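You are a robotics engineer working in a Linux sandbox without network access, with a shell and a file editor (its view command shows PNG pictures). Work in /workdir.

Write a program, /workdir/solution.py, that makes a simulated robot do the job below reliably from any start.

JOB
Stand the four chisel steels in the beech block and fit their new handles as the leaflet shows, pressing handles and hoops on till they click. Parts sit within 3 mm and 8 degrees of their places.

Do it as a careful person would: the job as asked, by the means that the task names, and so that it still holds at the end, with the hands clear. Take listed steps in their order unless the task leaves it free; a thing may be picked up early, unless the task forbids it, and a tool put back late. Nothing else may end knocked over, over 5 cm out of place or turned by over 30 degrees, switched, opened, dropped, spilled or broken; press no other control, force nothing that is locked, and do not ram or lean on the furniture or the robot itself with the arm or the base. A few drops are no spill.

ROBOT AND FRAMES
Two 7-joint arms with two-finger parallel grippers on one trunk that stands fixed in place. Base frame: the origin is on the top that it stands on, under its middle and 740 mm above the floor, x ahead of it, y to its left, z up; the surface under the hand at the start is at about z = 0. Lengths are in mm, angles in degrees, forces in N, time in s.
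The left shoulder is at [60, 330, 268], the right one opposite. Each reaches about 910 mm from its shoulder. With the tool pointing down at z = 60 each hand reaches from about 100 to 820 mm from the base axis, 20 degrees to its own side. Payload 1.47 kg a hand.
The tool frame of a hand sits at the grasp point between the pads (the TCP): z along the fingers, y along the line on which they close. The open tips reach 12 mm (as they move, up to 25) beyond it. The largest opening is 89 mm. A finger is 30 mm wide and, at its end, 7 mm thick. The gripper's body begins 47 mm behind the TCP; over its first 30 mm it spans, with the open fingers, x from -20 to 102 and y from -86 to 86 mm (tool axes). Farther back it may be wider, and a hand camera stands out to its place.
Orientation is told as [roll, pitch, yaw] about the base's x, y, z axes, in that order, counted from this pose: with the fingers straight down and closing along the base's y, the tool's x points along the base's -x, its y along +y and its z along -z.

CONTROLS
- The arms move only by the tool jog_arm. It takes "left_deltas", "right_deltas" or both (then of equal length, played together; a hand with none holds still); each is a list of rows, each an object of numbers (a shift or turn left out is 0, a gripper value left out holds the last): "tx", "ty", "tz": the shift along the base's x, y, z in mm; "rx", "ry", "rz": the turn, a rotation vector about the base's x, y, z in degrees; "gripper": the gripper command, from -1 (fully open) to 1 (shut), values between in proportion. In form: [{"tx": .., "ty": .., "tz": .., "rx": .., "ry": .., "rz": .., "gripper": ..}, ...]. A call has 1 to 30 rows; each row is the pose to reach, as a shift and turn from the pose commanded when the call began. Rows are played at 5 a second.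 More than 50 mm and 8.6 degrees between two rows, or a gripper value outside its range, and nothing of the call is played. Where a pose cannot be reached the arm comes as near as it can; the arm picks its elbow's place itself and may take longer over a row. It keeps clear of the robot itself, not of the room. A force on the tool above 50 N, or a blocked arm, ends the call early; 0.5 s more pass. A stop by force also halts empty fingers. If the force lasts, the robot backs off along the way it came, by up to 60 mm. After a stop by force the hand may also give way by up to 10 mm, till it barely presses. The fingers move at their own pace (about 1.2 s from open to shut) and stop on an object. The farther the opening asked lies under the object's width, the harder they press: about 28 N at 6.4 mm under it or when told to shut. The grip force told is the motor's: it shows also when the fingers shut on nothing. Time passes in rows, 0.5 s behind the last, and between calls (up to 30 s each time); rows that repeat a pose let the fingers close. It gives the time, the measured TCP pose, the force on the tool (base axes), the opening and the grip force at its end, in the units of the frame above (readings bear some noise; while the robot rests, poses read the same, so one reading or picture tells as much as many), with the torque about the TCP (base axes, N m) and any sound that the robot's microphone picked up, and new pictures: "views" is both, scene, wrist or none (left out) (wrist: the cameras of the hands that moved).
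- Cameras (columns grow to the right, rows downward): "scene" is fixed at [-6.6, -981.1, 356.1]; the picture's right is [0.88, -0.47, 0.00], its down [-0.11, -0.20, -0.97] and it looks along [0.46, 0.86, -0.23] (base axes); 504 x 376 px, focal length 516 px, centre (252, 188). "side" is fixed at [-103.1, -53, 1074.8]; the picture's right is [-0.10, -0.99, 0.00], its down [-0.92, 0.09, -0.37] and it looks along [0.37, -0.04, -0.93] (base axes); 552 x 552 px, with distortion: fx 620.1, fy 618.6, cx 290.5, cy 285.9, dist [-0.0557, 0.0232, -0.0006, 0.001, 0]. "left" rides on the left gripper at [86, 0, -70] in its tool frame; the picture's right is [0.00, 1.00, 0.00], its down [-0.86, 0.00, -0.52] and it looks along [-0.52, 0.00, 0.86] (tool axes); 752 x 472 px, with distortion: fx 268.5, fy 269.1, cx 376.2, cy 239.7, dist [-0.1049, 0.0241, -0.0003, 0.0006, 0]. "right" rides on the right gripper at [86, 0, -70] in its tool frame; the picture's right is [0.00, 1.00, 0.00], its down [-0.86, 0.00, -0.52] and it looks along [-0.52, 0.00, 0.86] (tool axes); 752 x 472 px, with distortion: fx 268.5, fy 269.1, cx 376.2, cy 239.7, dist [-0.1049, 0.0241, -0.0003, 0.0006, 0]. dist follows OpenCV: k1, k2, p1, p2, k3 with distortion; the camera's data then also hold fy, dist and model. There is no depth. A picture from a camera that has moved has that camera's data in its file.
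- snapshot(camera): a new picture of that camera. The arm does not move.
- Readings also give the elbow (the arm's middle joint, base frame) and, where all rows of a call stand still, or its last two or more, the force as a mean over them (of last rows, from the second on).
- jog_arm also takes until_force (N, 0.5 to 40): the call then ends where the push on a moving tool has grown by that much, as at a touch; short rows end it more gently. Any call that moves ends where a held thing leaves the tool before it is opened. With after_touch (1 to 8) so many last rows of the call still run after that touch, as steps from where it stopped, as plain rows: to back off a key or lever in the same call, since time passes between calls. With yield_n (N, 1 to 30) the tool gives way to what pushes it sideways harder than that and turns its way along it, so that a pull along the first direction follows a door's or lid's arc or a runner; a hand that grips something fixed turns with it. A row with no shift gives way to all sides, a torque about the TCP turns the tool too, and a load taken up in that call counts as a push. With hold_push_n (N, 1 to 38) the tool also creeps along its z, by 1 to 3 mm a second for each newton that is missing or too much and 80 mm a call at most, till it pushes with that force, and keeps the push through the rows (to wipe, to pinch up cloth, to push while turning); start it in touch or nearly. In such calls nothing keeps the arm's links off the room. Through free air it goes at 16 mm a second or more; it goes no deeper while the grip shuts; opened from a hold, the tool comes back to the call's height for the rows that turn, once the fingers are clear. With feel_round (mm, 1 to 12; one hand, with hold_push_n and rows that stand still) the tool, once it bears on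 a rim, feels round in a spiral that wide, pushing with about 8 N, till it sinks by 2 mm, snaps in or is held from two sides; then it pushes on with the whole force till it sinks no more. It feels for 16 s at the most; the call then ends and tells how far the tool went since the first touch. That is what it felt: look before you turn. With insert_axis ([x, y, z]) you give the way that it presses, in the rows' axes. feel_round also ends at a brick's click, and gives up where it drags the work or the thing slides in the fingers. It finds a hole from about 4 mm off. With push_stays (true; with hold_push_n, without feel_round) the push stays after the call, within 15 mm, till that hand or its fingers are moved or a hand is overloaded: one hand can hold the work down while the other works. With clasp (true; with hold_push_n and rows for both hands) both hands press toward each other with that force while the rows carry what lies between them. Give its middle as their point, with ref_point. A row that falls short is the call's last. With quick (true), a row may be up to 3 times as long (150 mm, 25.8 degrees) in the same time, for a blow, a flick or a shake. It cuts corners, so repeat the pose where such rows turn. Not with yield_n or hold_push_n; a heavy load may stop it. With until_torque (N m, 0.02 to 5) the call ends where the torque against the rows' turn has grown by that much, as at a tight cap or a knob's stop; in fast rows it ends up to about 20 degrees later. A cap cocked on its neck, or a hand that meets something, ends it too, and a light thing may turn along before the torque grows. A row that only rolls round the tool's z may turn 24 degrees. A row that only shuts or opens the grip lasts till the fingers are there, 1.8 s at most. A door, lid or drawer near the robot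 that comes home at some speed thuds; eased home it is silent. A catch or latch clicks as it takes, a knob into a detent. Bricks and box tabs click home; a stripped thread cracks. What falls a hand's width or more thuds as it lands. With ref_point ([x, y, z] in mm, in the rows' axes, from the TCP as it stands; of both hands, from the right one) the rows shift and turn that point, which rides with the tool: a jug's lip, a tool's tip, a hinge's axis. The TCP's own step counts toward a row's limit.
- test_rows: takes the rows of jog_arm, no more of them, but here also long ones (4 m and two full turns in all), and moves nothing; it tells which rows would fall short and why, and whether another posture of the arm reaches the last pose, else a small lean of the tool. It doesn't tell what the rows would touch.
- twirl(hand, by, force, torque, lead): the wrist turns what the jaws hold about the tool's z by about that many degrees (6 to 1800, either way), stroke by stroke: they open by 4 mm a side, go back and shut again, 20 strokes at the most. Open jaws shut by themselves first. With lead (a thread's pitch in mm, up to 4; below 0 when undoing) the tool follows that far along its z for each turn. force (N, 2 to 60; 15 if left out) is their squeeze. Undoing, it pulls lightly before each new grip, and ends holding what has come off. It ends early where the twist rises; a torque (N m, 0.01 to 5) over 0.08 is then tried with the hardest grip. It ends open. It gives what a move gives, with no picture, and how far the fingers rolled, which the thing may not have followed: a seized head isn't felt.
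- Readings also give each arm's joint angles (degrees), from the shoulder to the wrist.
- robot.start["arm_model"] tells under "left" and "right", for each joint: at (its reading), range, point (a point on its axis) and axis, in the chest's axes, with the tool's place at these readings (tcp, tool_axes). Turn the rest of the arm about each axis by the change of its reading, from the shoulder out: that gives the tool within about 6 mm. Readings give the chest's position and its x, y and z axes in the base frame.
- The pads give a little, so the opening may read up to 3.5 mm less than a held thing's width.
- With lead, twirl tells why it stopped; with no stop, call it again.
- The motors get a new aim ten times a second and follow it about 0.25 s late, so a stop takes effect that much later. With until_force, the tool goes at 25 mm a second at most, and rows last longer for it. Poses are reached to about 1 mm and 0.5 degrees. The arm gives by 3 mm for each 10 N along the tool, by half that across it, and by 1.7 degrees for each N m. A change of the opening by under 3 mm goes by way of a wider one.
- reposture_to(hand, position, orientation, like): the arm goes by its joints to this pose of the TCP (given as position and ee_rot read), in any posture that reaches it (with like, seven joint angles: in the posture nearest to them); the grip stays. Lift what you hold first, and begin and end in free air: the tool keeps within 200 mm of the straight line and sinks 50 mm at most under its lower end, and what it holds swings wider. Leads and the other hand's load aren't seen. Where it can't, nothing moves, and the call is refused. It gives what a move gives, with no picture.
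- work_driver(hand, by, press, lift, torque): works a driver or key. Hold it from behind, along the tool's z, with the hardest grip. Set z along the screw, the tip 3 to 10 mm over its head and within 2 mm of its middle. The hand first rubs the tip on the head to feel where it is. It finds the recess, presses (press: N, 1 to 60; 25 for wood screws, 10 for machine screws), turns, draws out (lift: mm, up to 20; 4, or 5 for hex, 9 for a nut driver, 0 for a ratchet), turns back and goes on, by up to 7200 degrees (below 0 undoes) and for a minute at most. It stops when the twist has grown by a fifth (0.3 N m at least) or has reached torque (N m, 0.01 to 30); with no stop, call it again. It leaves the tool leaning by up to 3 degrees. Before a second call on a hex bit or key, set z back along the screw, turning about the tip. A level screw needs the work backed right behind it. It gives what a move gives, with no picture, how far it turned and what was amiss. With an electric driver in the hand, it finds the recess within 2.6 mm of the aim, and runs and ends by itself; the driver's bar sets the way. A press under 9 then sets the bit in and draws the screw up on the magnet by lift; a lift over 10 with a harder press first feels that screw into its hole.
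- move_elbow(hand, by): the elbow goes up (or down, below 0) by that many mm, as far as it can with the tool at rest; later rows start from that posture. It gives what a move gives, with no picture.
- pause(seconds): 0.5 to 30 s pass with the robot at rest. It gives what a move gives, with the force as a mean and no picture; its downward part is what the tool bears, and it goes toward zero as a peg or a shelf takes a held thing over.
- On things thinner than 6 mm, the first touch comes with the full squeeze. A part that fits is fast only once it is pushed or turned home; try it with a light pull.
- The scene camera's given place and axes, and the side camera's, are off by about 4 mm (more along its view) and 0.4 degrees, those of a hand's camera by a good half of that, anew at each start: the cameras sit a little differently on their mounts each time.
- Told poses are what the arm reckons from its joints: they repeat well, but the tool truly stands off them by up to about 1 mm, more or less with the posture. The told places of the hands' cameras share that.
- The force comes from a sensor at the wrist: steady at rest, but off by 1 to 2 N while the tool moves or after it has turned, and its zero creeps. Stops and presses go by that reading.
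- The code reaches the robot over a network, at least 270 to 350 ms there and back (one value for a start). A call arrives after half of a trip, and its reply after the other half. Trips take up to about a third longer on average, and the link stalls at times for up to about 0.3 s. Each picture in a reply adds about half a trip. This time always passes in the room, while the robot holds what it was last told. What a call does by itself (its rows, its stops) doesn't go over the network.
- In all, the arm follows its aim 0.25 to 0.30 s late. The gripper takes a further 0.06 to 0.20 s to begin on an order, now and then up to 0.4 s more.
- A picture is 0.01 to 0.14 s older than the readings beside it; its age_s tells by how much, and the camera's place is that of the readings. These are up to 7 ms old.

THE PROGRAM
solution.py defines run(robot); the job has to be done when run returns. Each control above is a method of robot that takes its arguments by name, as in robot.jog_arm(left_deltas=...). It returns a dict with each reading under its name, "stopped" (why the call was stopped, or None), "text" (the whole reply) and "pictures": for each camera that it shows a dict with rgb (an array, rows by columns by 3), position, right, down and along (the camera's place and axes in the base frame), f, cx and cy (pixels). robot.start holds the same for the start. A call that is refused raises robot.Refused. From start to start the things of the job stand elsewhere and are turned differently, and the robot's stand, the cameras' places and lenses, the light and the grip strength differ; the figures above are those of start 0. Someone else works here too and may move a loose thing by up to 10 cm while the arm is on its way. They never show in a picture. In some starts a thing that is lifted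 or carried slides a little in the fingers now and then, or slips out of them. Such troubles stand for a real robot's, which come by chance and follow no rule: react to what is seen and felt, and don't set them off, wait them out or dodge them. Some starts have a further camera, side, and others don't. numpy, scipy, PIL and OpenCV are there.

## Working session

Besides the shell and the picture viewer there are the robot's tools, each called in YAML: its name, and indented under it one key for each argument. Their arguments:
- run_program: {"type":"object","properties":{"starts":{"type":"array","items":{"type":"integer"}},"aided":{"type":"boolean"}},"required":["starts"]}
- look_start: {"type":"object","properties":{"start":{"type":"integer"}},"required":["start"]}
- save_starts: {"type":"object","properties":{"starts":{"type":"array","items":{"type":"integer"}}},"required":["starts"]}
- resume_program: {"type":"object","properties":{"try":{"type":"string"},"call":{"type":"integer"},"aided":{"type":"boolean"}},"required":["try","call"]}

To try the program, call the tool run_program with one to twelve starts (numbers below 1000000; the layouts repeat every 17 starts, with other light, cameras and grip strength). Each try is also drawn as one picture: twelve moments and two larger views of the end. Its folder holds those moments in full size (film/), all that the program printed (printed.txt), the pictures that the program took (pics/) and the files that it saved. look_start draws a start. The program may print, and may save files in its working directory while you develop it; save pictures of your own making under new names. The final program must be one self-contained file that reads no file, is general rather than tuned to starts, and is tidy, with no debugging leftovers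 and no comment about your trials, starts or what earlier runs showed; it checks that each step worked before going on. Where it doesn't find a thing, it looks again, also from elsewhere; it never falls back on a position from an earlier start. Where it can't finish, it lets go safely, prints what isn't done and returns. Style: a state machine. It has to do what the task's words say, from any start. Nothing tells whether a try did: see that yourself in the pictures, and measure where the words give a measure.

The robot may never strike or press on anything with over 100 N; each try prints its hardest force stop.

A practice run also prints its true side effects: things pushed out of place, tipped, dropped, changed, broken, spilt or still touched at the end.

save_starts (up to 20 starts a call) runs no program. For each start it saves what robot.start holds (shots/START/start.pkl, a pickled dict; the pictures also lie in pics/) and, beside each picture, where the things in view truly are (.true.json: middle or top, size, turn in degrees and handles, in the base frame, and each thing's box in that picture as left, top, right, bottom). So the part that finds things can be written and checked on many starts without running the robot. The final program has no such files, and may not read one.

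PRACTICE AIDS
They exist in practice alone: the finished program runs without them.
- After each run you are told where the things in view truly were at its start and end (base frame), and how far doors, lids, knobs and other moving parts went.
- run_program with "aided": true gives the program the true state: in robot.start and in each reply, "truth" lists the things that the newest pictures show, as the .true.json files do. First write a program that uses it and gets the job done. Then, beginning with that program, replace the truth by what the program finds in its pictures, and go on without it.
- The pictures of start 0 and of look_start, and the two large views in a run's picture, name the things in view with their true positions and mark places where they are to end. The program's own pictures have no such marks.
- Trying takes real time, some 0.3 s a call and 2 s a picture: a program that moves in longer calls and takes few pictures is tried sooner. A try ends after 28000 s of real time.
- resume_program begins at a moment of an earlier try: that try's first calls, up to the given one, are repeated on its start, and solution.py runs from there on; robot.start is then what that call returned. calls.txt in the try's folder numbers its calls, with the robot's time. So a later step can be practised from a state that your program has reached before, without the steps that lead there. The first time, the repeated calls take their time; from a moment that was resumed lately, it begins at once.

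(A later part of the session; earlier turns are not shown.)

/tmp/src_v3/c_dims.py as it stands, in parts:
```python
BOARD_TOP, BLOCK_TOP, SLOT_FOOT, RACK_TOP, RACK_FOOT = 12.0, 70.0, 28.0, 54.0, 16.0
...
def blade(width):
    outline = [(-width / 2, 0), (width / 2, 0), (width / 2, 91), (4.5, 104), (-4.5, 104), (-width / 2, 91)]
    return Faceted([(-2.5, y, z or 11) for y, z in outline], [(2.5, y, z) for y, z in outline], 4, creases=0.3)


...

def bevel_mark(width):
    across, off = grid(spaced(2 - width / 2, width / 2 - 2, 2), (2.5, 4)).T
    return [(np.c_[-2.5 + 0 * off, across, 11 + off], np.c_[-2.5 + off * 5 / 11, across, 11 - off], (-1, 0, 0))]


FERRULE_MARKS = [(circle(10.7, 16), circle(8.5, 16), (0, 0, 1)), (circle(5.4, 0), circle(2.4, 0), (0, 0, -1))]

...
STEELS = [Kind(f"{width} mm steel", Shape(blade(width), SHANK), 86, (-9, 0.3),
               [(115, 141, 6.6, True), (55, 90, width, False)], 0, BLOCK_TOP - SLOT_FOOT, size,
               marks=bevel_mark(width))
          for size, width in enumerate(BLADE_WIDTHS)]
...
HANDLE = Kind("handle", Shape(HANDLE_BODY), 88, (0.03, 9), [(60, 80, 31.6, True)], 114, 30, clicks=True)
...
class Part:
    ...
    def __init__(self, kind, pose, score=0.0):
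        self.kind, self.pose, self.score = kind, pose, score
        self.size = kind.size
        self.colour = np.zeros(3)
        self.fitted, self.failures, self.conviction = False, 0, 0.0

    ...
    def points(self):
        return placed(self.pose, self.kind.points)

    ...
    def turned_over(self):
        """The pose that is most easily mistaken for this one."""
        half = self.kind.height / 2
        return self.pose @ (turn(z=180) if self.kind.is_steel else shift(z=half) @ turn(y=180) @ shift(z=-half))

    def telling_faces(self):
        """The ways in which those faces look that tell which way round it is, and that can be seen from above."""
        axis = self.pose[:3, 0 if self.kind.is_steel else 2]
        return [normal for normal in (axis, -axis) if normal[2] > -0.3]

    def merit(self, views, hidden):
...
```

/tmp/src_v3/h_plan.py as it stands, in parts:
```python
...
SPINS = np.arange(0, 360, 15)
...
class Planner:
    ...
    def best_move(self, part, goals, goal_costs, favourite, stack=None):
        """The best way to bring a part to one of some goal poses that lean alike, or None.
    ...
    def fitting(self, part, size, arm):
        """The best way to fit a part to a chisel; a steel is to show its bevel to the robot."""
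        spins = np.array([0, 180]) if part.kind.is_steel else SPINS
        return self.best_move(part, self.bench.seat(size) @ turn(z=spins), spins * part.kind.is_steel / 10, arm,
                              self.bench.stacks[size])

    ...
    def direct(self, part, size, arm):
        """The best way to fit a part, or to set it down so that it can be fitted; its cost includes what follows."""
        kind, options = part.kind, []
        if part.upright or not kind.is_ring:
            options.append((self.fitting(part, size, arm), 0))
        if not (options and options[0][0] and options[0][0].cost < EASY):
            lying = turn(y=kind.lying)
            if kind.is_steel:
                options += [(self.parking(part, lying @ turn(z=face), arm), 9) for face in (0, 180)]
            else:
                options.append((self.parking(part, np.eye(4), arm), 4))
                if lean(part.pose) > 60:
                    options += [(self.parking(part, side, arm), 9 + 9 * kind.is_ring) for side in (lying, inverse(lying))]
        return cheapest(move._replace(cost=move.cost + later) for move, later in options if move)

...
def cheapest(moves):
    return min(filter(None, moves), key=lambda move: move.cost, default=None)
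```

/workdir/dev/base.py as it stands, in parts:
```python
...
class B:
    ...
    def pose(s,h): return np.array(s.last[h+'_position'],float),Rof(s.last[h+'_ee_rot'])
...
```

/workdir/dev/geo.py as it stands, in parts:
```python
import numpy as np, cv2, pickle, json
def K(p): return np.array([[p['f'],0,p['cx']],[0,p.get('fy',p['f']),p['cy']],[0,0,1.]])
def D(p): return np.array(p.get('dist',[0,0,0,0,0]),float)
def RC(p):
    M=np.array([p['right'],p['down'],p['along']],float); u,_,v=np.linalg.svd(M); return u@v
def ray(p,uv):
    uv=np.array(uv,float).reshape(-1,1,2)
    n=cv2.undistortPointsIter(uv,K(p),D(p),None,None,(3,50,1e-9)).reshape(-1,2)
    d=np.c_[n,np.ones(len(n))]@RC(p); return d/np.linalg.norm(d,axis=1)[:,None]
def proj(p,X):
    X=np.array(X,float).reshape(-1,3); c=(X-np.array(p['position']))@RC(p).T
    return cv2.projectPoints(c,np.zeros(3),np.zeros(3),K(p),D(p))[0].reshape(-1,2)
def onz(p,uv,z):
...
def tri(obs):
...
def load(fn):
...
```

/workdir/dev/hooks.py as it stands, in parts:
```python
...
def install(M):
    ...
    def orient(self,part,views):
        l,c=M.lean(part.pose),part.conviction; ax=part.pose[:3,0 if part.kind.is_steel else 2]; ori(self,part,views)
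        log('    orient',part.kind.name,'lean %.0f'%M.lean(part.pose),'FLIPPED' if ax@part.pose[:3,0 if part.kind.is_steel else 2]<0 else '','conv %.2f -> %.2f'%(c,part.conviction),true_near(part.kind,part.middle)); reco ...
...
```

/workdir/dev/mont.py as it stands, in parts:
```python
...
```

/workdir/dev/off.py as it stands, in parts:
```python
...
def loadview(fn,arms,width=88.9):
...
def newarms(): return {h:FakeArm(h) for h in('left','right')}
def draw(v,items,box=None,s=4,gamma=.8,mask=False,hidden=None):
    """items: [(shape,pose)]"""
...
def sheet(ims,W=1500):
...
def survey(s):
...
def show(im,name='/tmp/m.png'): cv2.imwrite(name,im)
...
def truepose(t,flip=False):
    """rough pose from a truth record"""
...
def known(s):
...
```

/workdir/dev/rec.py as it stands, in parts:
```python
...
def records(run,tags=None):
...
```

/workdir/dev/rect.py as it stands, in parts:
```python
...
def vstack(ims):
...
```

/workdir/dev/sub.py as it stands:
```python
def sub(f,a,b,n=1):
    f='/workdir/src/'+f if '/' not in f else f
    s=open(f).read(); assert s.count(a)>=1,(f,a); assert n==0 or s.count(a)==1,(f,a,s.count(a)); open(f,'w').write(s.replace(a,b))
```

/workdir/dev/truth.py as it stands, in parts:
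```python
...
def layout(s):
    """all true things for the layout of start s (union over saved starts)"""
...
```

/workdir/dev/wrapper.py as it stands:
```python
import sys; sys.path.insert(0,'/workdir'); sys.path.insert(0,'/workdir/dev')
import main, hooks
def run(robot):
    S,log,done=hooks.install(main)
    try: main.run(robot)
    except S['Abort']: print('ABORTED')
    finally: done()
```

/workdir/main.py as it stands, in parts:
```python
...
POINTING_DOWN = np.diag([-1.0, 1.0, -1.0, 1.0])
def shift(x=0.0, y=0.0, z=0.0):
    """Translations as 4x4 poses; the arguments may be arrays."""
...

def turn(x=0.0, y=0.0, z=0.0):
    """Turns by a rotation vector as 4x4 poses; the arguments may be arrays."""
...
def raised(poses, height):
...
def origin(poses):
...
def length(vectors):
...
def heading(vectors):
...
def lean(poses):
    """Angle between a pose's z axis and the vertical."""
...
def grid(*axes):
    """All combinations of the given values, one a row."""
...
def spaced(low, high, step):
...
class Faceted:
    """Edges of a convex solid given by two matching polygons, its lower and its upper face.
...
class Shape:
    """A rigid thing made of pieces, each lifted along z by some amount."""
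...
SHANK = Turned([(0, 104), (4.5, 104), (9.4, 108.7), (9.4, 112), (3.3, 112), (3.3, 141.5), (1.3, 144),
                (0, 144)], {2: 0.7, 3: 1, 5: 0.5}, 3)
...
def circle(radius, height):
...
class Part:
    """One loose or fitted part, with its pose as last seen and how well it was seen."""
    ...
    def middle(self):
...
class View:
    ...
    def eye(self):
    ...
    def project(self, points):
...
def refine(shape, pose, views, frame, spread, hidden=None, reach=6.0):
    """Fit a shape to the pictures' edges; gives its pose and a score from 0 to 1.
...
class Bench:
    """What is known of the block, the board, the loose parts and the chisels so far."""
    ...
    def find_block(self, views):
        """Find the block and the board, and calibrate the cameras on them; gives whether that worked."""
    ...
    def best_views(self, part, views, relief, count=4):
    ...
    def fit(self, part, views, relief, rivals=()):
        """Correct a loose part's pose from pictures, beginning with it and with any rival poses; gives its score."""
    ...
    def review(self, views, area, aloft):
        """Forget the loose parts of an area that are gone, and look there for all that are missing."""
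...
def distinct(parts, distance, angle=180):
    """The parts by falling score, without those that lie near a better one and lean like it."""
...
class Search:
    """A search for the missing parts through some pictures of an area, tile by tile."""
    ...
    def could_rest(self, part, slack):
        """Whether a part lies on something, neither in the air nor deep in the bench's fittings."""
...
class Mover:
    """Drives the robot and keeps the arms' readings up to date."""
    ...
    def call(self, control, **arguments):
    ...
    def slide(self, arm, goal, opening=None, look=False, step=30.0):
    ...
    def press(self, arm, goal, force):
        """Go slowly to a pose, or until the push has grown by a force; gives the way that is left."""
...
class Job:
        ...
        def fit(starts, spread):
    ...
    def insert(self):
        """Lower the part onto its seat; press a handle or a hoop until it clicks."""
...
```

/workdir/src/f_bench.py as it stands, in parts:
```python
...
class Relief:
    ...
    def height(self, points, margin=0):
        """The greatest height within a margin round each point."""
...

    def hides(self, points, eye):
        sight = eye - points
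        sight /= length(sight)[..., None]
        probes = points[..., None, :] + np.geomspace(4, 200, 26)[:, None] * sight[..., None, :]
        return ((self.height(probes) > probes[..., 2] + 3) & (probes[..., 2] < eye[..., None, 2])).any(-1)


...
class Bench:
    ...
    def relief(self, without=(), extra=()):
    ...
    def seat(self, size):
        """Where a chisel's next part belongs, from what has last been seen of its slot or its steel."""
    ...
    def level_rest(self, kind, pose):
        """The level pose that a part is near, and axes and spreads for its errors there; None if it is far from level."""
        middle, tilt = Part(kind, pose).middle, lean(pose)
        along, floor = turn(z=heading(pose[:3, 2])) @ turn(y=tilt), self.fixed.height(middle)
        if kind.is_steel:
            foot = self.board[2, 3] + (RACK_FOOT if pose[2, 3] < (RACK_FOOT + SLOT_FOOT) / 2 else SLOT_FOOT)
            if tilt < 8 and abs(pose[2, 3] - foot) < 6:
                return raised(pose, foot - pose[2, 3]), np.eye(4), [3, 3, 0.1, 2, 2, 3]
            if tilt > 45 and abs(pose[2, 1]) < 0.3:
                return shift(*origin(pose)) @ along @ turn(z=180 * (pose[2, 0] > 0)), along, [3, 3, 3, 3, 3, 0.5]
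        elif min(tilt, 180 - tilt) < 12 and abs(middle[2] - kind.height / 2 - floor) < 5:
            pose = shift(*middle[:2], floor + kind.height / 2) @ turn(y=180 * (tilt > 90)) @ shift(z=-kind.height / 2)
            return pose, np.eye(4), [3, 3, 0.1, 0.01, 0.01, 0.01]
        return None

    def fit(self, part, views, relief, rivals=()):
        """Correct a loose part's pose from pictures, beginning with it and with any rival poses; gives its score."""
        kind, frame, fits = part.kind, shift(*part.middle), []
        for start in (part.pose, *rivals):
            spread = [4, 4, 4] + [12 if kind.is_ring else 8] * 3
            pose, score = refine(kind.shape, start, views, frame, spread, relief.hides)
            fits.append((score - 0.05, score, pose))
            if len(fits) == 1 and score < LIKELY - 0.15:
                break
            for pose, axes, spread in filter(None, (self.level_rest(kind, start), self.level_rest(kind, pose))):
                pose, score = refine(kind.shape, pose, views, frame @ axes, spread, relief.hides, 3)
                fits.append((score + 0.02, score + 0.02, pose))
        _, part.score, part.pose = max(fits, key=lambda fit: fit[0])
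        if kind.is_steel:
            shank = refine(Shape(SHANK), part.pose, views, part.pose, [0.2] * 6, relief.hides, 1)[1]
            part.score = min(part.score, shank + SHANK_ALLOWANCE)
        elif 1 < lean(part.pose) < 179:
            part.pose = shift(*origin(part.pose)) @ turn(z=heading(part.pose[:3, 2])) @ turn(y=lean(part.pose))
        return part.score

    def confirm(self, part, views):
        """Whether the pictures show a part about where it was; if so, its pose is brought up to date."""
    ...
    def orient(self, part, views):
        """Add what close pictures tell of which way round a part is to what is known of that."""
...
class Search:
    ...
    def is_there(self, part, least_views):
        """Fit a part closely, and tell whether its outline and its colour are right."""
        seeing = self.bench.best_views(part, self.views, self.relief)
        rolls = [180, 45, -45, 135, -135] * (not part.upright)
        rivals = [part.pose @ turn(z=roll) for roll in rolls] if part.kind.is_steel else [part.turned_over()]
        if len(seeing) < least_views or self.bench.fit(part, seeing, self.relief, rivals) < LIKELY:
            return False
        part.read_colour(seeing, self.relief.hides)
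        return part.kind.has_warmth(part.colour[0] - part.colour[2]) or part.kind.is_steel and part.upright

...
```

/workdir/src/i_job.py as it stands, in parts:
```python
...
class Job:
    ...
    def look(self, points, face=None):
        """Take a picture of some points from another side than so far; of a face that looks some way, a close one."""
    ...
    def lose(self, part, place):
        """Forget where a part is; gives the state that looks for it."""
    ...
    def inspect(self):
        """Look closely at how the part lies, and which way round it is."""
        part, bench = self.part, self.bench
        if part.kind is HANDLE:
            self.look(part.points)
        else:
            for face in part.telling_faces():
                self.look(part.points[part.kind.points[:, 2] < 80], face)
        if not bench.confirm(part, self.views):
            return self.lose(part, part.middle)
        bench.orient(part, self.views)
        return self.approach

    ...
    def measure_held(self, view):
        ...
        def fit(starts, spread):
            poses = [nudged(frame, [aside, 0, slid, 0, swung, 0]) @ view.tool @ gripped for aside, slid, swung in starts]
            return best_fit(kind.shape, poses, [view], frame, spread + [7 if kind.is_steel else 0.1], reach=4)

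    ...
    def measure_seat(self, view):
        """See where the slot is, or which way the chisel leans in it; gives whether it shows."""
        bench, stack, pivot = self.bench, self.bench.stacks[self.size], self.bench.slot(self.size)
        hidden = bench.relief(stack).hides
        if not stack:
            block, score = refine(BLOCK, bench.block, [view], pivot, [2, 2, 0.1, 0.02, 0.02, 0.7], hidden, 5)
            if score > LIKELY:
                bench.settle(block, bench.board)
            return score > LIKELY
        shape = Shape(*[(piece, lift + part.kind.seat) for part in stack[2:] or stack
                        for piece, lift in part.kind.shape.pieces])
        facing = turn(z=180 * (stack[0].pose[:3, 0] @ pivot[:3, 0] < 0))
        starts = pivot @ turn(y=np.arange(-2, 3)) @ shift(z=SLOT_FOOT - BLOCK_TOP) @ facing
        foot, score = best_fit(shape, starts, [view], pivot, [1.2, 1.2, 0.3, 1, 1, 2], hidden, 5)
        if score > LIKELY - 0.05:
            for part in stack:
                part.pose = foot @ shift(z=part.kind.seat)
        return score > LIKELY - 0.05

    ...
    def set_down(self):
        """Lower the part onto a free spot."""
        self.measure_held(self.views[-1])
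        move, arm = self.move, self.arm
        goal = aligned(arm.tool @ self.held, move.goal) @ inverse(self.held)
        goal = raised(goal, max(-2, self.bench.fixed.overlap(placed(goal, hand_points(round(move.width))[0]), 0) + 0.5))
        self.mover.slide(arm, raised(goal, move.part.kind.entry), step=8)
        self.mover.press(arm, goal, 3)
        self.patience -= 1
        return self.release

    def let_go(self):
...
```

```bash
cd /workdir/dev; cat rect.py | head -50; cat > t_leaf.py <<'E'
from off import *
# best views of the leaflet over all runs
best=[]
for f in glob.glob('/workdir/runs/00[0-9]*/pics/*.json'):
    if 'true' in f or not ('left' in f or 'right' in f): continue
    p=json.load(open(f)); pos=np.array(p['position']); al=np.array(p['along']); c=np.array([600,0,120.])
    d=c-pos; L=length(d)
    if al@d/L>.9: best.append((L,f))
best.sort(); print(best[:8])
E
python t_leaf.py
```

```text
import sys; sys.path.insert(0,'/workdir/dev')
from geo import *
def rect(p,o,ex,ey,xr,yr,s=8,grid=5,gain=1.0):
    o,ex,ey=map(lambda a:np.array(a,float),(o,ex,ey))
    xs=np.arange(xr[0]*s,xr[1]*s)/s; ys=np.arange(yr[0]*s,yr[1]*s)/s
    X=o+xs[None,:,None]*ex+ys[:,None,None]*ey
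    uv=proj(p,X.reshape(-1,3)).reshape(len(ys),len(xs),2).astype(np.float32)
    im=cv2.remap(p['rgb'][:,:,::-1].copy(),uv[...,0],uv[...,1],cv2.INTER_CUBIC)
    im=np.clip(im*float(gain),0,255).astype(np.uint8)
    for x in range(int(np.ceil(xr[0]/grid)*grid),xr[1],grid):
        for y in range(int(np.ceil(yr[0]/grid)*grid),yr[1],grid):
            c=(int((x-xr[0])*s),int((y-yr[0])*s)); cv2.circle(im,c,1,(255,0,255) if x%(2*grid) or y%(2*grid) else (0,255,0),-1)
        if x%(2*grid)==0: cv2.putText(im,str(x),(int((x-xr[0])*s)-8,12),0,.4,(0,0,255),1)
    for y in range(int(np.ceil(yr[0]/grid)*grid),yr[1],grid):
        if y%(2*grid)==0: cv2.putText(im,str(y),(2,int((y-yr[0])*s)+4),0,.4,(0,0,255),1)
    return im
def vstack(ims):
    w=max(i.shape[1] for i in ims); return np.vstack([np.pad(i,((0,2),(0,w-i.shape[1]),(0,0))) for i in ims])
def hstack(ims):
    w=max(i.shape[0] for i in ims); return np.hstack([np.pad(i,((0,w-i.shape[0]),(0,2),(0,0))) for i in ims])
[(np.float64(148.54299041018393), '/workdir/runs/003_start0/pics/011_right.json'), (np.float64(292.1520323393284), '/workdir/runs/003_start0/pics/013_right.json'), (np.float64(292.95450158685054), '/workdir/runs/003_start0/pics/002_right.json'), (np.float64(337.06714464628556), '/workdir/runs/004_start2/pics/046_right.json'), (np.float64(337.1751177059185), '/workdir/runs/004_start2/pics/049_right.json'), (np.float64(349.9441812632409), '/workdir/runs/004_start2/pics/045_right.json'), (np.float64(354.1322634270987), '/workdir/runs/004_start2/pics/050_right.json'), (np.float64(357.64943729859266), '/workdir/runs/004_start2/pics/042_left.json')]
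```

```bash
cd /workdir/dev; python - <<'E'
from off import *
F=sorted(glob.glob('/workdir/runs/003_start0/pics/0*_right.png')+glob.glob('/workdir/runs/003_start0/pics/0*_left.png'))
print([os.path.basename(f) for f in F])
ims=[cv2.imread(f'/workdir/runs/003_start0/pics/{n}.png') for n in ('011_right',)]
show(cv2.resize(ims[0],None,fx=2,fy=2,interpolation=cv2.INTER_CUBIC))
E
```

```text
['000_left.png', '000_right.png', '002_right.png', '003_right.png', '005_right.png', '006_right.png', '007_right.png', '009_right.png', '010_right.png', '011_right.png', '013_right.png', '014_right.png', '015_right.png', '016_right.png', '017_right.png']
```

View /tmp/m.png

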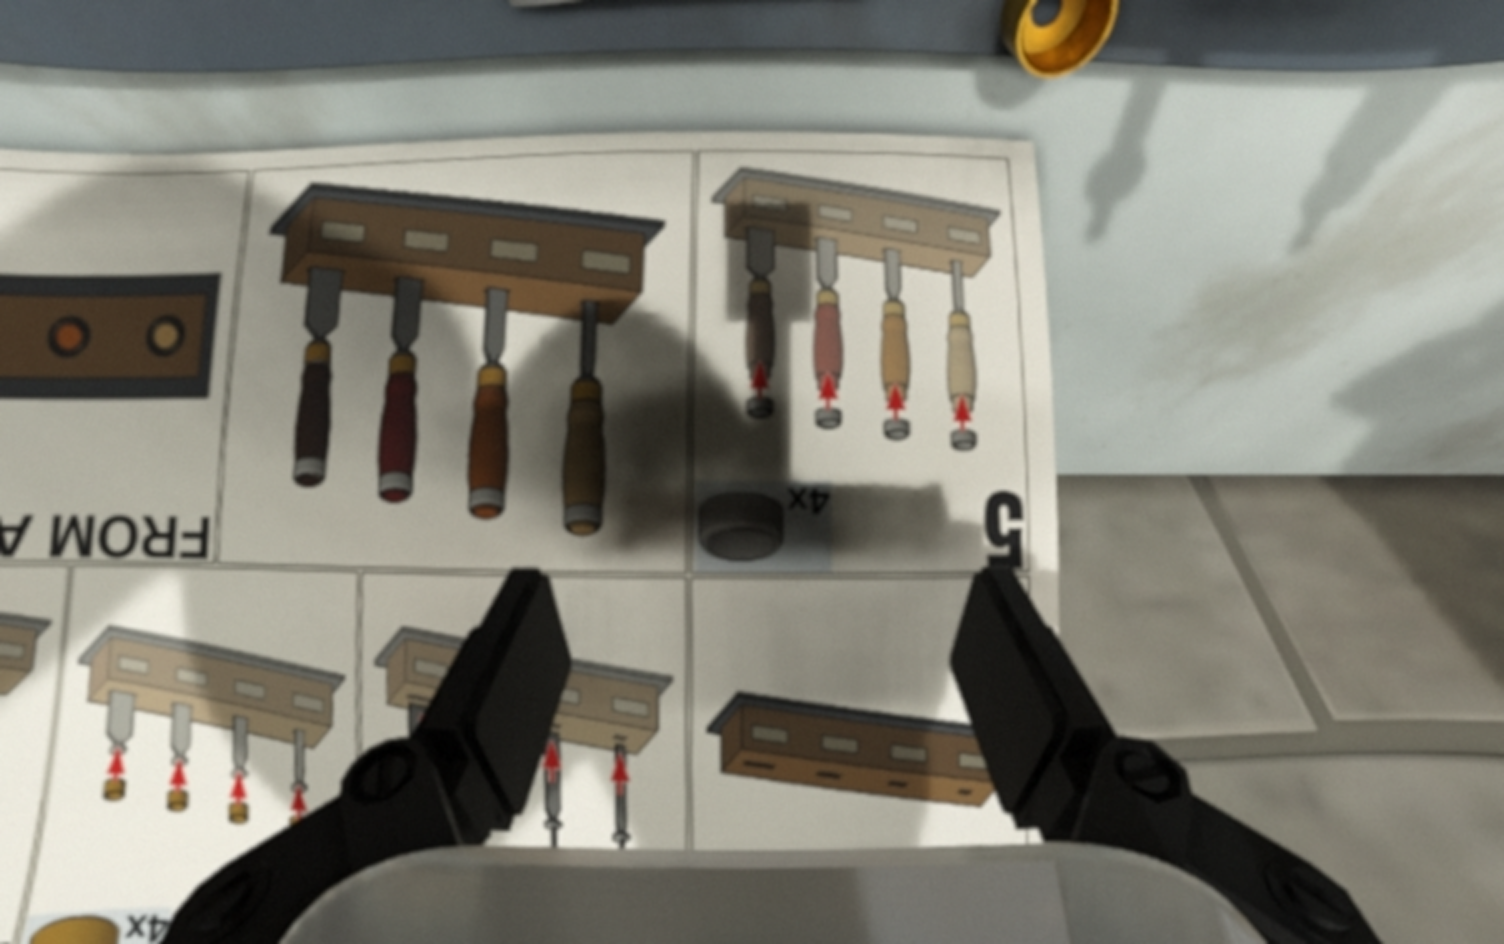

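```bash
cd /workdir; sed -n '190,204p' runs/018_start3/calls.txt | cut -c1-200; grep -n "#19[0-9]" runs/018_start3/log.txt | cut -c1-160; cd dev; python - <<'E'
from rec import *
for r in records('018_start3',['held']):
    if 190<r['n']<200: print(r['n'],r['V'][0].name,r['pose'],r['V'][0].tool)
E
```

```text
190 450.7 s test_rows
191 452.1 s jog_arm
192 455.8 s jog_arm
193 457.9 s jog_arm
194 460.0 s jog_arm
195 460.3 s test_rows
196 465.6 s jog_arm
197 466.1 s test_rows
198 467.7 s jog_arm
199 469.8 s jog_arm
200 475.1 s jog_arm
201 477.0 s jog_arm
202 478.6 s jog_arm
203 479.3 s test_rows
204 483.9 s jog_arm
67:   #192 jog_arm 4  [446.6 127.7  43.3] F [ 0.1 -0.2  0.1] w 22.9
197 234_left.png [[   1.     -0.02    0.02  327.32]
 [   0.02    1.     -0.   -118.81]
 [  -0.02    0.      1.     91.08]
 [   0.      0.      0.      1.  ]] [[   0.71    0.     -0.7   352.8 ]
 [   0.     -1.     -0.   -118.  ]
 [  -0.7     0.     -0.71  231.  ]
 [   0.      0.      0.      1.  ]]
198 236_left.png [[   1.     -0.01    0.01  331.52]
 [   0.01    1.     -0.   -117.21]
 [  -0.01    0.      1.     90.97]
 [   0.      0.      0.      1.  ]] [[   0.73   -0.01   -0.69  354.8 ]
 [  -0.01   -1.      0.   -116.9 ]
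 [  -0.69    0.     -0.73  231.4 ]
 [   0.      0.      0.      1.  ]]
```

```bash
cd /workdir; cat > solution.py <<'E'
import sys; sys.path.insert(0,'/workdir')
from main import *
def run(robot):
    st=robot.start
    import pickle
    s0=pickle.load(open('/workdir/shots/3/start.pkl','rb'))
    class R:
        start=s0; Refused=robot.Refused
        def __getattr__(s,k): return getattr(robot,k)
    m=Mover(R()); m.call('pause',seconds=.5); L,Rr=m.arms
    m.slide(L,raised(L.tool,110))
    tip=np.array([331.5,-117.2,201.])
    T=np.eye(4); T[:3,2]=(0,.63,-.777); T[:3,0]=(0,-.777,-.63); T[:3,1]=np.cross(T[:3,2],T[:3,0]); u,_,v=np.linalg.svd(T[:3,:3]); T[:3,:3]=u@v
    for back in (130,40):
        T[:3,3]=tip+(0,-back,0)
        if back==130:
            a=Rotation.from_matrix((T@POINTING_DOWN)[:3,:3]).as_euler('xyz',degrees=True)
            m.call('reposture_to',hand='right',position=(origin(T)+(0,-40,60)).tolist(),orientation=a.tolist())
        m.slide(Rr,T,89,look=True)
    for dx in (-25,25):
        m.slide(Rr,shift(dx)@T,89,look=True)
E
ls shots | head -30
```

```text
0
1
10
11
12
13
14
15
16
17
18
19
2
20
21
22
23
24
25
26
27
28
29
3
30
31
32
33
4
5
```

resume_program:
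  try: "018_start3"
  call: 198

```text
start 3: the program ran to its end; ended at 483 s after 7 calls; force stops 0; side effects: steel broadest is still touched; picture: runs/019_start3/film.png
truly, at the start (base frame, mm): narrow chisel steel middle [469.0, 235.0, 88.0], turned -90.0 degrees; brass ferrule middle [526.0, 243.0, 14.0], turned -76.0 degrees; medium chisel steel middle [389.0, 315.0, 88.0], turned -90.0 degrees; brass ferrule middle [217.0, 329.0, 20.0], turned 4.0 degrees; wide chisel steel middle [469.0, 315.0, 88.0], turned -90.0 degrees; brass ferrule middle [427.0, 365.0, 20.0], turned 178.0 degrees; broadest chisel steel middle [249.0, 96.0, 20.0], turned -148.0 degrees; brass ferrule middle [491.0, 109.0, 20.0], turned 115.0 degrees; ash handle middle [443.0, -261.0, 69.0], turned -43.0 degrees; steel hoop middle [251.0, -444.0, 6.0], turned 114.0 degrees; boxwood handle middle [218.0, -109.0, 69.0], turned -164.0 degrees; steel hoop middle [398.0, -429.0, 6.0], turned 4.0 degrees; stained handle middle [293.0, -238.0, 69.0], turned -29.0 degrees; steel hoop middle [461.0, -85.0, 18.0], turned 143.0 degrees; walnut handle middle [472.0, -371.0, 69.0], turned -118.0 degrees; steel hoop middle [463.0, -142.0, 18.0], turned 94.0 degrees
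truly, at the end (base frame, mm): narrow chisel steel middle [336.0, 117.0, 100.0], turned -90.0 degrees; brass ferrule middle [526.0, 243.0, 14.0], turned -76.0 degrees; medium chisel steel middle [336.0, 39.0, 100.0], turned -90.0 degrees; brass ferrule middle [217.0, 329.0, 20.0], turned 4.0 degrees; wide chisel steel middle [335.0, -39.0, 100.0], turned -90.0 degrees; brass ferrule middle [427.0, 365.0, 20.0], turned 178.0 degrees; broadest chisel steel middle [336.0, -116.0, 274.0], turned -90.0 degrees; brass ferrule middle [491.0, 109.0, 20.0], turned 115.0 degrees; ash handle middle [443.0, -261.0, 69.0], turned -43.0 degrees; steel hoop middle [251.0, -444.0, 6.0], turned 114.0 degrees; boxwood handle middle [218.0, -109.0, 69.0], turned -164.0 degrees; steel hoop middle [398.0, -429.0, 6.0], turned 4.0 degrees; stained handle middle [293.0, -238.0, 69.0], turned -29.0 degrees; steel hoop middle [461.0, -85.0, 18.0], turned 143.0 degrees; walnut handle middle [472.0, -371.0, 69.0], turned -118.0 degrees; steel hoop middle [463.0, -142.0, 18.0], turned 94.0 degrees
```

```bash
cd /workdir; cp dev/wrapper.py solution.py; ls runs/019_start3/pics | tail; cd dev; python - <<'E'
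from off import *
F=sorted(glob.glob('/workdir/runs/019_start3/pics/*_right.png'))[-3:]; ims=[]
for f in F:
    v=loadview(f,newarms()); c=v.project(np.array([[335,-116,212.]]))[0].astype(int)
    ims.append(draw(v,[],box=(c[0]-35,c[1]-45,c[0]+35,c[1]+45),s=6))
show(sheet(ims))
E
```

```text
237_left.json
237_left.png
242_right.json
242_right.png
243_right.json
243_right.png
244_right.json
244_right.png
245_right.json
245_right.png
```

View /tmp/m.png

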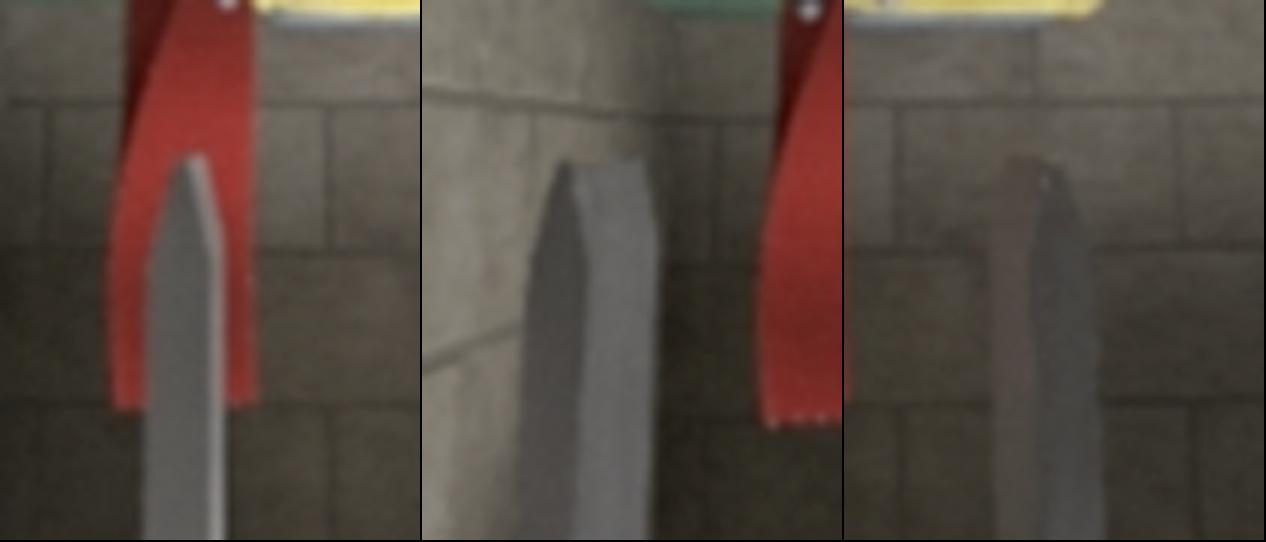

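```bash
cd /workdir; python - <<'E'
import sys; sys.path.insert(0,'dev')
from sub import sub
sub('c_dims.py','''    outline = [(-width / 2, 0), (width / 2, 0), (width / 2, 91), (4.5, 104), (-4.5, 104), (-width / 2, 91)]
    return Faceted([(-2.5, y, z or 11) for y, z in outline], [(2.5, y, z) for y, z in outline], 4, creases=0.3)
''','''    side = np.array([(2.5, 4.5, 104), (2.5, width / 2, 91), (2.5, width / 2, 8), (0.3, width / 2, 0)])
    face = np.vstack([side, side[::-1] * (1, -1, 1)])
    return Faceted(face * (-1, 1, 1), face, 4, creases=0.3)
''')
sub('c_dims.py','''def bevel_mark(width):
    across, off = grid(spaced(2 - width / 2, width / 2 - 2, 2), (2.5, 4)).T
    return [(np.c_[-2.5 + 0 * off, across, 11 + off], np.c_[-2.5 + off * 5 / 11, across, 11 - off], (-1, 0, 0))]


''','')
sub('c_dims.py','''0, BLOCK_TOP - SLOT_FOOT, size,
               marks=bevel_mark(width))''','''0, BLOCK_TOP - SLOT_FOOT, size)''')
sub('c_dims.py','''        """The pose that is most easily mistaken for this one."""
        half = self.kind.height / 2
        return self.pose @ (turn(z=180) if self.kind.is_steel else shift(z=half) @ turn(y=180) @ shift(z=-half))

    def telling_faces(self):
        """The ways in which those faces look that tell which way round it is, and that can be seen from above."""
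        axis = self.pose[:3, 0 if self.kind.is_steel else 2]
        return [normal for normal in (axis, -axis) if normal[2] > -0.3]
''','''        half = self.kind.height / 2
        return self.pose @ shift(z=half) @ turn(y=180) @ shift(z=-half)

    def open_ends(self):
        """The ways in which those of its ends look that can be seen from above."""
        return [normal for normal in (self.pose[:3, 2], -self.pose[:3, 2]) if normal[2] > -0.3]
''')
sub('c_dims.py','self.fitted, self.failures, self.conviction = False, 0, 0.0','self.fitted, self.failures, self.parkings, self.conviction = False, 0, 0, 0.0')
sub('f_bench.py',"return shift(*origin(pose)) @ along @ turn(z=180 * (pose[2, 0] > 0)), along,","return shift(*origin(pose)) @ along, along,")
sub('f_bench.py',"rolls = [180, 45, -45, 135, -135] * (not part.upright)","rolls = [45, -45] * (not part.upright)")
sub('h_plan.py','''        """The best way to fit a part to a chisel; a steel is to show its bevel to the robot."""
        spins = np.array([0, 180]) if part.kind.is_steel else SPINS
        return self.best_move(part, self.bench.seat(size) @ turn(z=spins), spins * part.kind.is_steel / 10, arm,
                              self.bench.stacks[size])''','''        """The best way to fit a part to a chisel."""
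        goals = self.bench.seat(size) @ turn(z=(0, 180) if part.kind.is_steel else SPINS)
        return self.best_move(part, goals, np.zeros(len(goals)), arm, self.bench.stacks[size])''')
sub('h_plan.py','''        return cheapest(move._replace(cost=move.cost + later) for move, later in options if move)''','''        return cheapest(move._replace(cost=move.cost + later + 5 * part.parkings * (not move.fits))
                        for move, later in options if move)''')
sub('i_job.py','''        if part.kind is HANDLE:
            self.look(part.points)
        else:
            for face in part.telling_faces():
                self.look(part.points[part.kind.points[:, 2] < 80], face)
        if not bench.confirm(part, self.views):
            return self.lose(part, part.middle)
        bench.orient(part, self.views)
''','''        for face in part.open_ends() if part.kind.is_ring else [None]:
            self.look(part.points, face)
        if not bench.confirm(part, self.views):
            return self.lose(part, part.middle)
        if not part.kind.is_steel:
            bench.orient(part, self.views)
''')
sub('i_job.py','''        facing = turn(z=180 * (stack[0].pose[:3, 0] @ pivot[:3, 0] < 0))
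''','')
sub('i_job.py',' @ shift(z=SLOT_FOOT - BLOCK_TOP) @ facing',' @ shift(z=SLOT_FOOT - BLOCK_TOP)')
sub('i_job.py','''        self.mover.press(arm, goal, 3)
        self.patience -= 1
''','''        self.mover.press(arm, goal, 3)
        self.patience -= 1
        move.part.parkings += 1
''')
sub('dev/hooks.py',"ax=part.pose[:3,0 if part.kind.is_steel else 2]; ori","ax=part.pose[:3,2]; ori")
E
bash dev/build.sh; grep -h "hoop" runs/018_start[35]/log.txt | grep "fit hoop\|orient\|locate" | cut -c1-130
```

```text
#471 t1092 locate hoop [ 463.3 -141.9   17.9] -> slot 0
    fit hoop 1 0.68 [ 463.4 -142.1   17.3] d [ 0.2 -0.2 -0.6] lean 0 TRUE[-0.4  0.1  0.7] t0
    fit hoop 2 0.74 [ 463.5 -142.7   17.3] d [ 0.  -0.5 -0. ] lean 0 TRUE[-0.5  0.7  0.7] t0
    orient hoop lean 0  conv 0.00 -> 0.26 TRUE[-0.5  0.7  0.7] t0
    fit hoop 1 0.76 [ 464.  -142.5   17.3] d [0.5 0.2 0. ] lean 0 TRUE[-1.   0.5  0.7] t0
#508 t1170 locate hoop [461.1 -84.8  18. ] -> slot 1
    fit hoop 1 0.74 [461.3 -84.6  17.6] d [ 0.2  0.3 -0.4] lean 28 TRUE[2.7 0.6 0.4] t0
    fit hoop 2 0.75 [464.8 -85.1  17.4] d [ 3.5 -0.5 -0.2] lean 0 TRUE[-0.8  1.1  0.6] t0
    fit hoop 2 0.75 [464.8 -85.1  17.4] d [ 0. -0. -0.] lean 0 TRUE[-0.8  1.1  0.6] t0
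    orient hoop lean 0  conv 0.00 -> 0.20 TRUE[-0.8  1.1  0.6] t0
    fit hoop 1 0.74 [464.9 -85.1  17.4] d [0.1 0.  0. ] lean 0 TRUE[-0.9  1.1  0.6] t0
#542 t1231 locate hoop [ 251.7 -444.1    5.8] -> slot 2
    fit hoop 1 0.68 [ 251.7 -444.8    6.3] d [ 0.  -0.7  0.5] lean 0 TRUE[-0.7  0.8 -0.3] t0
    fit hoop 2 0.64 [ 252.4 -444.2    6.3] d [ 0.6  0.6 -0. ] lean 0 TRUE[-1.4  0.2 -0.3] t0
    orient hoop lean 0  conv 0.00 -> 0.17 TRUE[-1.4  0.2 -0.3] t0
    fit hoop 1 0.65 [ 252.2 -444.9    6.3] d [-0.2 -0.7  0. ] lean 0 TRUE[-1.2  0.9 -0.3] t0
#577 t1298 locate hoop [ 399.  -429.3    6. ] -> slot 3
    fit hoop 1 0.69 [ 399.  -429.5    6.3] d [ 0.  -0.3  0.3] lean 0 TRUE[-1.   0.5 -0.3] t180
    fit hoop 2 0.61 [ 399.3 -429.6    6.3] d [ 0.2 -0.   0. ] lean 0 TRUE[-1.3  0.6 -0.3] t180
    orient hoop lean 180 FLIPPED conv 0.00 -> 0.11 TRUE[-1.7  0.4 -0.3] t180
#597 t1340 locate hoop [ 460.2 -140.2   24.8] -> slot 3
    fit hoop 1 0.52 [ 461.8 -140.4   24.7] d [ 1.7 -0.2 -0.1] lean 89 TRUE[0.2 0.4 1.3] t90
    fit hoop 3 0.60 [ 461.8 -140.7   24.6] d [ 0.  -0.3 -0.1] lean 88 TRUE[0.2 0.7 1.4] t90
    orient hoop lean 88  conv 0.11 -> 0.17 TRUE[0.2 0.7 1.4] t90
#619 t1394 locate hoop [460.  -90.2  17.4] -> slot 3
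    fit hoop 1 0.75 [460.7 -90.9  17.7] d [ 0.7 -0.8  0.3] lean 26 TRUE[-1.7  2.9  0.3] t0
    fit hoop 2 0.58 [459.  -88.9  16.7] d [-1.7  2.  -0.9] lean 14 TRUE[0.  0.9 1.3] t0
    orient hoop lean 14  conv 0.17 -> 0.17 TRUE[0.  0.9 1.3] t0
#638 t1428 locate hoop [ 460.2 -140.2   17.3] -> slot 3
    fit hoop 1 0.68 [ 461.1 -140.    17.3] d [0.9 0.2 0. ] lean 0 TRUE[-0.1 -0.   0.7] t0
    fit hoop 2 0.74 [ 460.9 -140.4   17.3] d [-0.2 -0.4 -0. ] lean 0 TRUE[0.1 0.4 0.7] t0
    orient hoop lean 0  conv 0.17 -> 0.29 TRUE[0.1 0.4 0.7] t0
    fit hoop 1 0.74 [ 461.6 -140.6   17.3] d [ 0.8 -0.2  0. ] lean 0 TRUE[-0.6  0.6  0.7] t0
#493 t1107 locate hoop [ 182.5 -312.     6.1] -> slot 0
    fit hoop 1 0.72 [ 183.3 -312.2    6.3] d [ 0.8 -0.2  0.2] lean 0 TRUE[-2.3  1.2 -0.3] t0
    fit hoop 2 0.67 [ 183.3 -311.8    6.3] d [ 0.   0.3 -0. ] lean 0 TRUE[-2.3  0.8 -0.3] t0
    orient hoop lean 0  conv 0.00 -> 0.14 TRUE[-2.3  0.8 -0.3] t0
    fit hoop 1 0.59 [ 183.6 -311.7    6.3] d [ 0.3  0.1 -0. ] lean 0 TRUE[-2.6  0.7 -0.3] t0
#512 t1143 locate hoop [ 250.  -366.5   17.3] -> slot 1
    fit hoop 1 0.70 [ 249.6 -366.    16.7] d [-0.4  0.6 -0.6] lean 0 TRUE[-0.6 -0.   1.3] t0
    fit hoop 2 0.77 [ 248.7 -366.4   16.7] d [-0.8 -0.4  0. ] lean 0 TRUE[0.3 0.4 1.3] t0
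    orient hoop lean 0  conv 0.00 -> 0.22 TRUE[0.3 0.4 1.3] t0
    fit hoop 1 0.65 [ 248.6 -365.3   16.7] d [-0.1  1.1 -0. ] lean 0 TRUE[ 0.4 -0.7  1.3] t0
#531 t1180 locate hoop [ 153.  -225.6    6. ] -> slot 2
    fit hoop 1 0.60 [ 153.3 -224.     6.3] d [0.3 1.5 0.2] lean 0 TRUE[-1.3 -1.  -0.3] t0
    fit hoop 2 0.75 [ 153.3 -224.7    6.3] d [-0.  -0.7 -0. ] lean 0 TRUE[-1.3 -0.3 -0.3] t0
    orient hoop lean 0  conv 0.00 -> 0.21 TRUE[-1.3 -0.3 -0.3] t0
    fit hoop 1 0.66 [ 154.  -224.1    6.3] d [ 0.6  0.6 -0. ] lean 0 TRUE[-2.  -0.9 -0.3] t0
#550 t1216 locate hoop [ 470.9 -484.9   17.3] -> slot 3
    fit hoop 1 0.71 [ 470.6 -485.    16.8] d [-0.4 -0.1 -0.5] lean 0 TRUE[-0.6  0.   1.2] t0
    fit hoop 2 0.62 [ 470.4 -485.8   16.8] d [-0.2 -0.8  0. ] lean 0 TRUE[-0.4  0.8  1.2] t0
    orient hoop lean 0  conv 0.00 -> 0.10 TRUE[-0.4  0.8  1.2] t0
    fit hoop 1 0.65 [ 470.3 -486.3   16.8] d [-0.1 -0.5 -0. ] lean 0 TRUE[-0.3  1.3  1.2] t0
```

```bash
cd /workdir; python - <<'E'
import sys; sys.path.insert(0,'dev')
from sub import sub
sub('f_bench.py',"elif min(tilt, 180 - tilt) < 12 and abs","elif min(tilt, 180 - tilt) < (45 if kind.is_ring else 12) and abs")
sub('f_bench.py',"fits.append((score - 0.05, score, pose))","fits.append((score - (0.05 if relief.bears(Part(kind, pose)) else 0.12), score, pose))")
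sub('f_bench.py','''    def hides(self, points, eye):''','''    def bears(self, part):
        """Whether a part would stay as it is: sunk into nothing, with its middle over what it touches."""
        points = part.points[::3]
        touching = points[points[:, 2] < self.height(points, 4) + 2] - part.middle
        return (np.mean(points[:, 2] < self.height(points) - 2) < 0.06
                and (touching @ circle(1, 0).T).max(0, initial=-np.inf).min() > -3)

    def hides(self, points, eye):''')
sub('i_job.py',"[7 if kind.is_steel else 0.1]","[4 if kind.is_steel else 0.1]")
E
bash dev/build.sh; cat dev/t_find.py; cd dev; (time (seq 34 50 | OMP_NUM_THREADS=1 xargs -P2 -n1 python t_find.py)) > /tmp/find.txt 2>&1; cut -c1-220 /tmp/find.txt
```

```text
from off import *
import resource
AREA=np.array([[0,576],[-576,576]])
for s in map(int,sys.argv[1:]):
    t=time.process_time(); arms,V=survey(s); B=Bench(); ok=B.find_block(V); L=layout(s); t1=time.process_time()
    B.review(V,AREA,False); B.calibrate(V,[p for p in B.parts if p.upright and p.score>SURE and not p.kind.is_steel],4); P=B.parts
    line=[s,ok,B.is_in_place(V[:4]),'%.0f+%.0fs'%(t1-t,time.process_time()-t1)]
    for kinds,nm in (([HANDLE],'handle'),([FERRULE],'ferrule'),(STEELS,'chisel'),([HOOP],'hoop')):
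        T=[x for x in L if nm in x['name']]; C=np.array([x['centre'] for x in T]); o=[]; hit=set(); lo=1
        for p in [p for p in P if p.kind in kinds]:
            d=length(C-p.middle); j=d.argmin()
            if d[j]<12:
                hit.add(j); lo=min(lo,p.score)
                if d[j]>3 or abs(lean(p.pose)-T[j]['tilt'])>4: o.append('(d%d %d/%d)'%(d[j],lean(p.pose),T[j]['tilt']))
            else: o.append('FALSE%.2f@%d,%d,%d'%(p.score,*p.middle))
        line+=['|',nm[:3],'%.2f'%lo,*o,*['MISS%s'%T[j]['centre'] for j in range(len(T)) if j not in hit]]
    rel=B.fixed
    line+=['sh']+['%.2f'%refine(Shape(SHANK),p.pose,B.best_views(p,V,rel),p.pose,[.2]*6,rel.hides,1)[1] for p in P if p.kind.is_steel]
    print(*line,resource.getrusage(0).ru_maxrss//1024,flush=True); pickle.dump((B.block,B.board,[(p.kind.name,p.pose,p.score,p.colour) for p in B.parts],{k:a.mount for k,a in arms.items()}),open(f'/workdir/dev/found{s}.pkl','wb'))
35 True True 3+23s | han 0.58 | fer 0.68 | chi 0.61 | hoo 0.73 sh 0.70 0.71 0.72 0.64 203
34 True True 3+34s | han 0.58 | fer 0.59 | chi 0.46 | hoo 0.56 (d3 40/40) sh 0.49 0.51 0.49 0.48 203
36 True True 3+24s | han 0.58 | fer 0.73 | chi 0.54 | hoo 0.58 sh 0.65 0.70 0.65 0.61 202
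37 True True 3+26s | han 0.48 (d3 0/0) | fer 0.61 | chi 0.59 | hoo 0.60 (d1 0/180) sh 0.69 0.74 0.69 0.63 203
38 True True 3+25s | han 0.64 | fer 0.73 | chi 0.54 | hoo 0.53 sh 0.67 0.69 0.68 0.52 204
39 True True 3+27s | han 0.38 | fer 0.57 | chi 0.51 | hoo 0.55 (d0 179/0) sh 0.63 0.65 0.58 0.57 203
40 True True 3+26s | han 0.66 | fer 0.77 | chi 0.62 | hoo 0.76 (d0 0/180) sh 0.72 0.73 0.70 0.64 205
41 True True 3+35s | han 0.63 | fer 0.56 | chi 0.51 | hoo 0.61 sh 0.68 0.65 0.64 0.46 209
42 True True 3+25s | han 0.72 | fer 0.76 | chi 0.54 | hoo 0.59 sh 0.70 0.73 0.69 0.49 206
43 True True 3+34s | han 0.60 | fer 0.51 | chi 0.49 | hoo 0.68 sh 0.63 0.61 0.60 0.45 203
44 True True 3+33s | han 0.66 | fer 0.67 | chi 0.51 MISS[457.0, 272.0, 19.0] | hoo 0.68 sh 0.59 0.62 0.55 207
45 True True 3+24s | han 0.60 | fer 0.61 | chi 0.51 | hoo 0.66 sh 0.61 0.60 0.56 0.47 200
46 True True 3+21s | han 0.61 | fer 0.67 | chi 0.60 | hoo 0.61 sh 0.66 0.69 0.62 0.61 205
47 True True 3+25s | han 0.62 | fer 0.60 | chi 0.55 | hoo 0.54 sh 0.70 0.68 0.68 0.52 207
48 True True 3+24s | han 0.62 | fer 0.55 | chi 0.51 | hoo 0.68 sh 0.66 0.67 0.57 0.59 204
49 True True 3+25s | han 0.62 | fer 0.72 | chi 0.62 | hoo 0.69 sh 0.74 0.73 0.73 0.60 203
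50 True True 3+26s | han 0.59 | fer 0.71 | chi 0.57 | hoo 0.64 sh 0.66 0.71 0.68 0.64 206

real	4m24.896s
user	8m41.524s
sys	0m1.727s
```

```bash
cd /workdir/dev; cat > t_m44.py <<'E'
from off import *
s=int(sys.argv[1]); arms,V,B=known(s); ims=[]
for t in layout(s):
    if sys.argv[2] in t['name']:
        k,p=truepose(t); P=Part(k,p); B.parts=[q for q in B.parts if length(q.middle-P.middle)>12]; rel=B.relief(); S=B.best_views(P,V,rel); print(B.fit(P,S,rel),P.middle,t['centre'],lean(P.pose),t['tilt'],rel.bears(P))
        print([round(refine(k.shape,P.pose,[v],P.pose,[.2]*6,rel.hides,1)[1],2) for v in S],[round(refine(Shape(SHANK),P.pose,[v],P.pose,[.2]*6,rel.hides,1)[1],2) for v in S])
        ims+=[draw(v,[(k.shape,P.pose)],s=3,hidden=rel.hides) for v in S]
show(sheet(ims))
E
python t_m44.py 44 broadest
```

```text
0.5538193168653204 [456.35 271.75  17.98] [457.0, 272.0, 19.0] 85.8946819826099 86 True
[np.float64(0.61), np.float64(0.54), np.float64(0.52), np.float64(0.4)] [np.float64(0.43), np.float64(0.52), np.float64(0.36), np.float64(0.2)]
```

View /tmp/m.png

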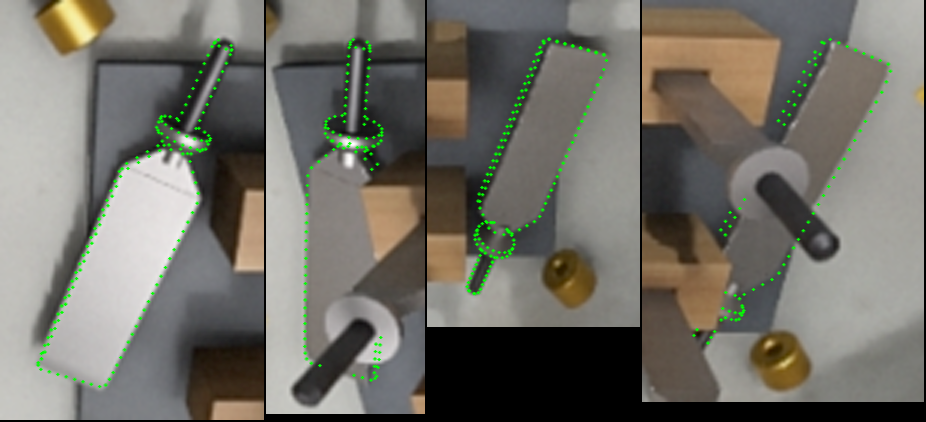

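```bash
cd /workdir/dev; cat > t_m45.py <<'E'
from off import *
s=int(sys.argv[1]); arms,V=survey(s); B=Bench(); B.find_block(V); T=[t for t in layout(s) if sys.argv[2] in t['name']][0]; K,p=truepose(T); c=np.array(T['centre'])
B.missing0=B.missing
it=Search.is_there
def f(self,part,n):
    m=part.middle; h=heading(part.pose[:3,2]); l=lean(part.pose); s0=part.score; r=it(self,part,n)
    if part.kind is K and length(m-c)<60: print(m,'%.0f %.0f s%.2f'%(h,l,s0),'->',r,'%.2f'%part.score,part.middle,part.colour[0]-part.colour[2],self.could_rest(part,5))
    return r
Search.is_there=f
bo=Search.best_of
def g(self,hits,count,found):
    if hits and hits[0].kind is K:
        D=distinct(hits,9,30); print(len(hits),len(D),[(i,round(float(p.score),2),p.middle.round(),round(heading(p.pose[:3,2])),self.could_rest(p,8)) for i,p in enumerate(D) if length(p.middle-c)<15],D[0].score)
    return bo(self,hits,count,found)
Search.best_of=g
print(c,heading(p[:3,2]))
B.review(V,np.array([[0,576],[-576,576]]),False)
E
python t_m45.py 44 broadest
```

```text
[457. 272.  19.] -20.0
1958 1695 [(11, 0.19, array([460., 274.,  15.]), -22, np.True_), (23, 0.18, array([454., 268.,  11.]), -22, np.True_), (207, 0.14, array([452., 278.,  11.]), -15, np.True_), (598, 0.1, array([464., 284.,  15.]), -68, np.True_)] 0.25267443119241056
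[460.5  274.5   14.67] -22 79 s0.19 -> True 0.45 [458.82 274.13  12.5 ] 0.08985614776611328 False
[505.5  253.5   11.48] 90 93 s0.19 -> False 0.14 [504.91 252.68  11.6 ] 0.0 True
[454.5  268.5   11.48] -22 93 s0.18 -> False 0.30 [455.62 269.3   12.43] 0.0 True
[505.5  241.5   14.67] 90 79 s0.16 -> False 0.09 [506.29 241.89  15.67] 0.0 True
```

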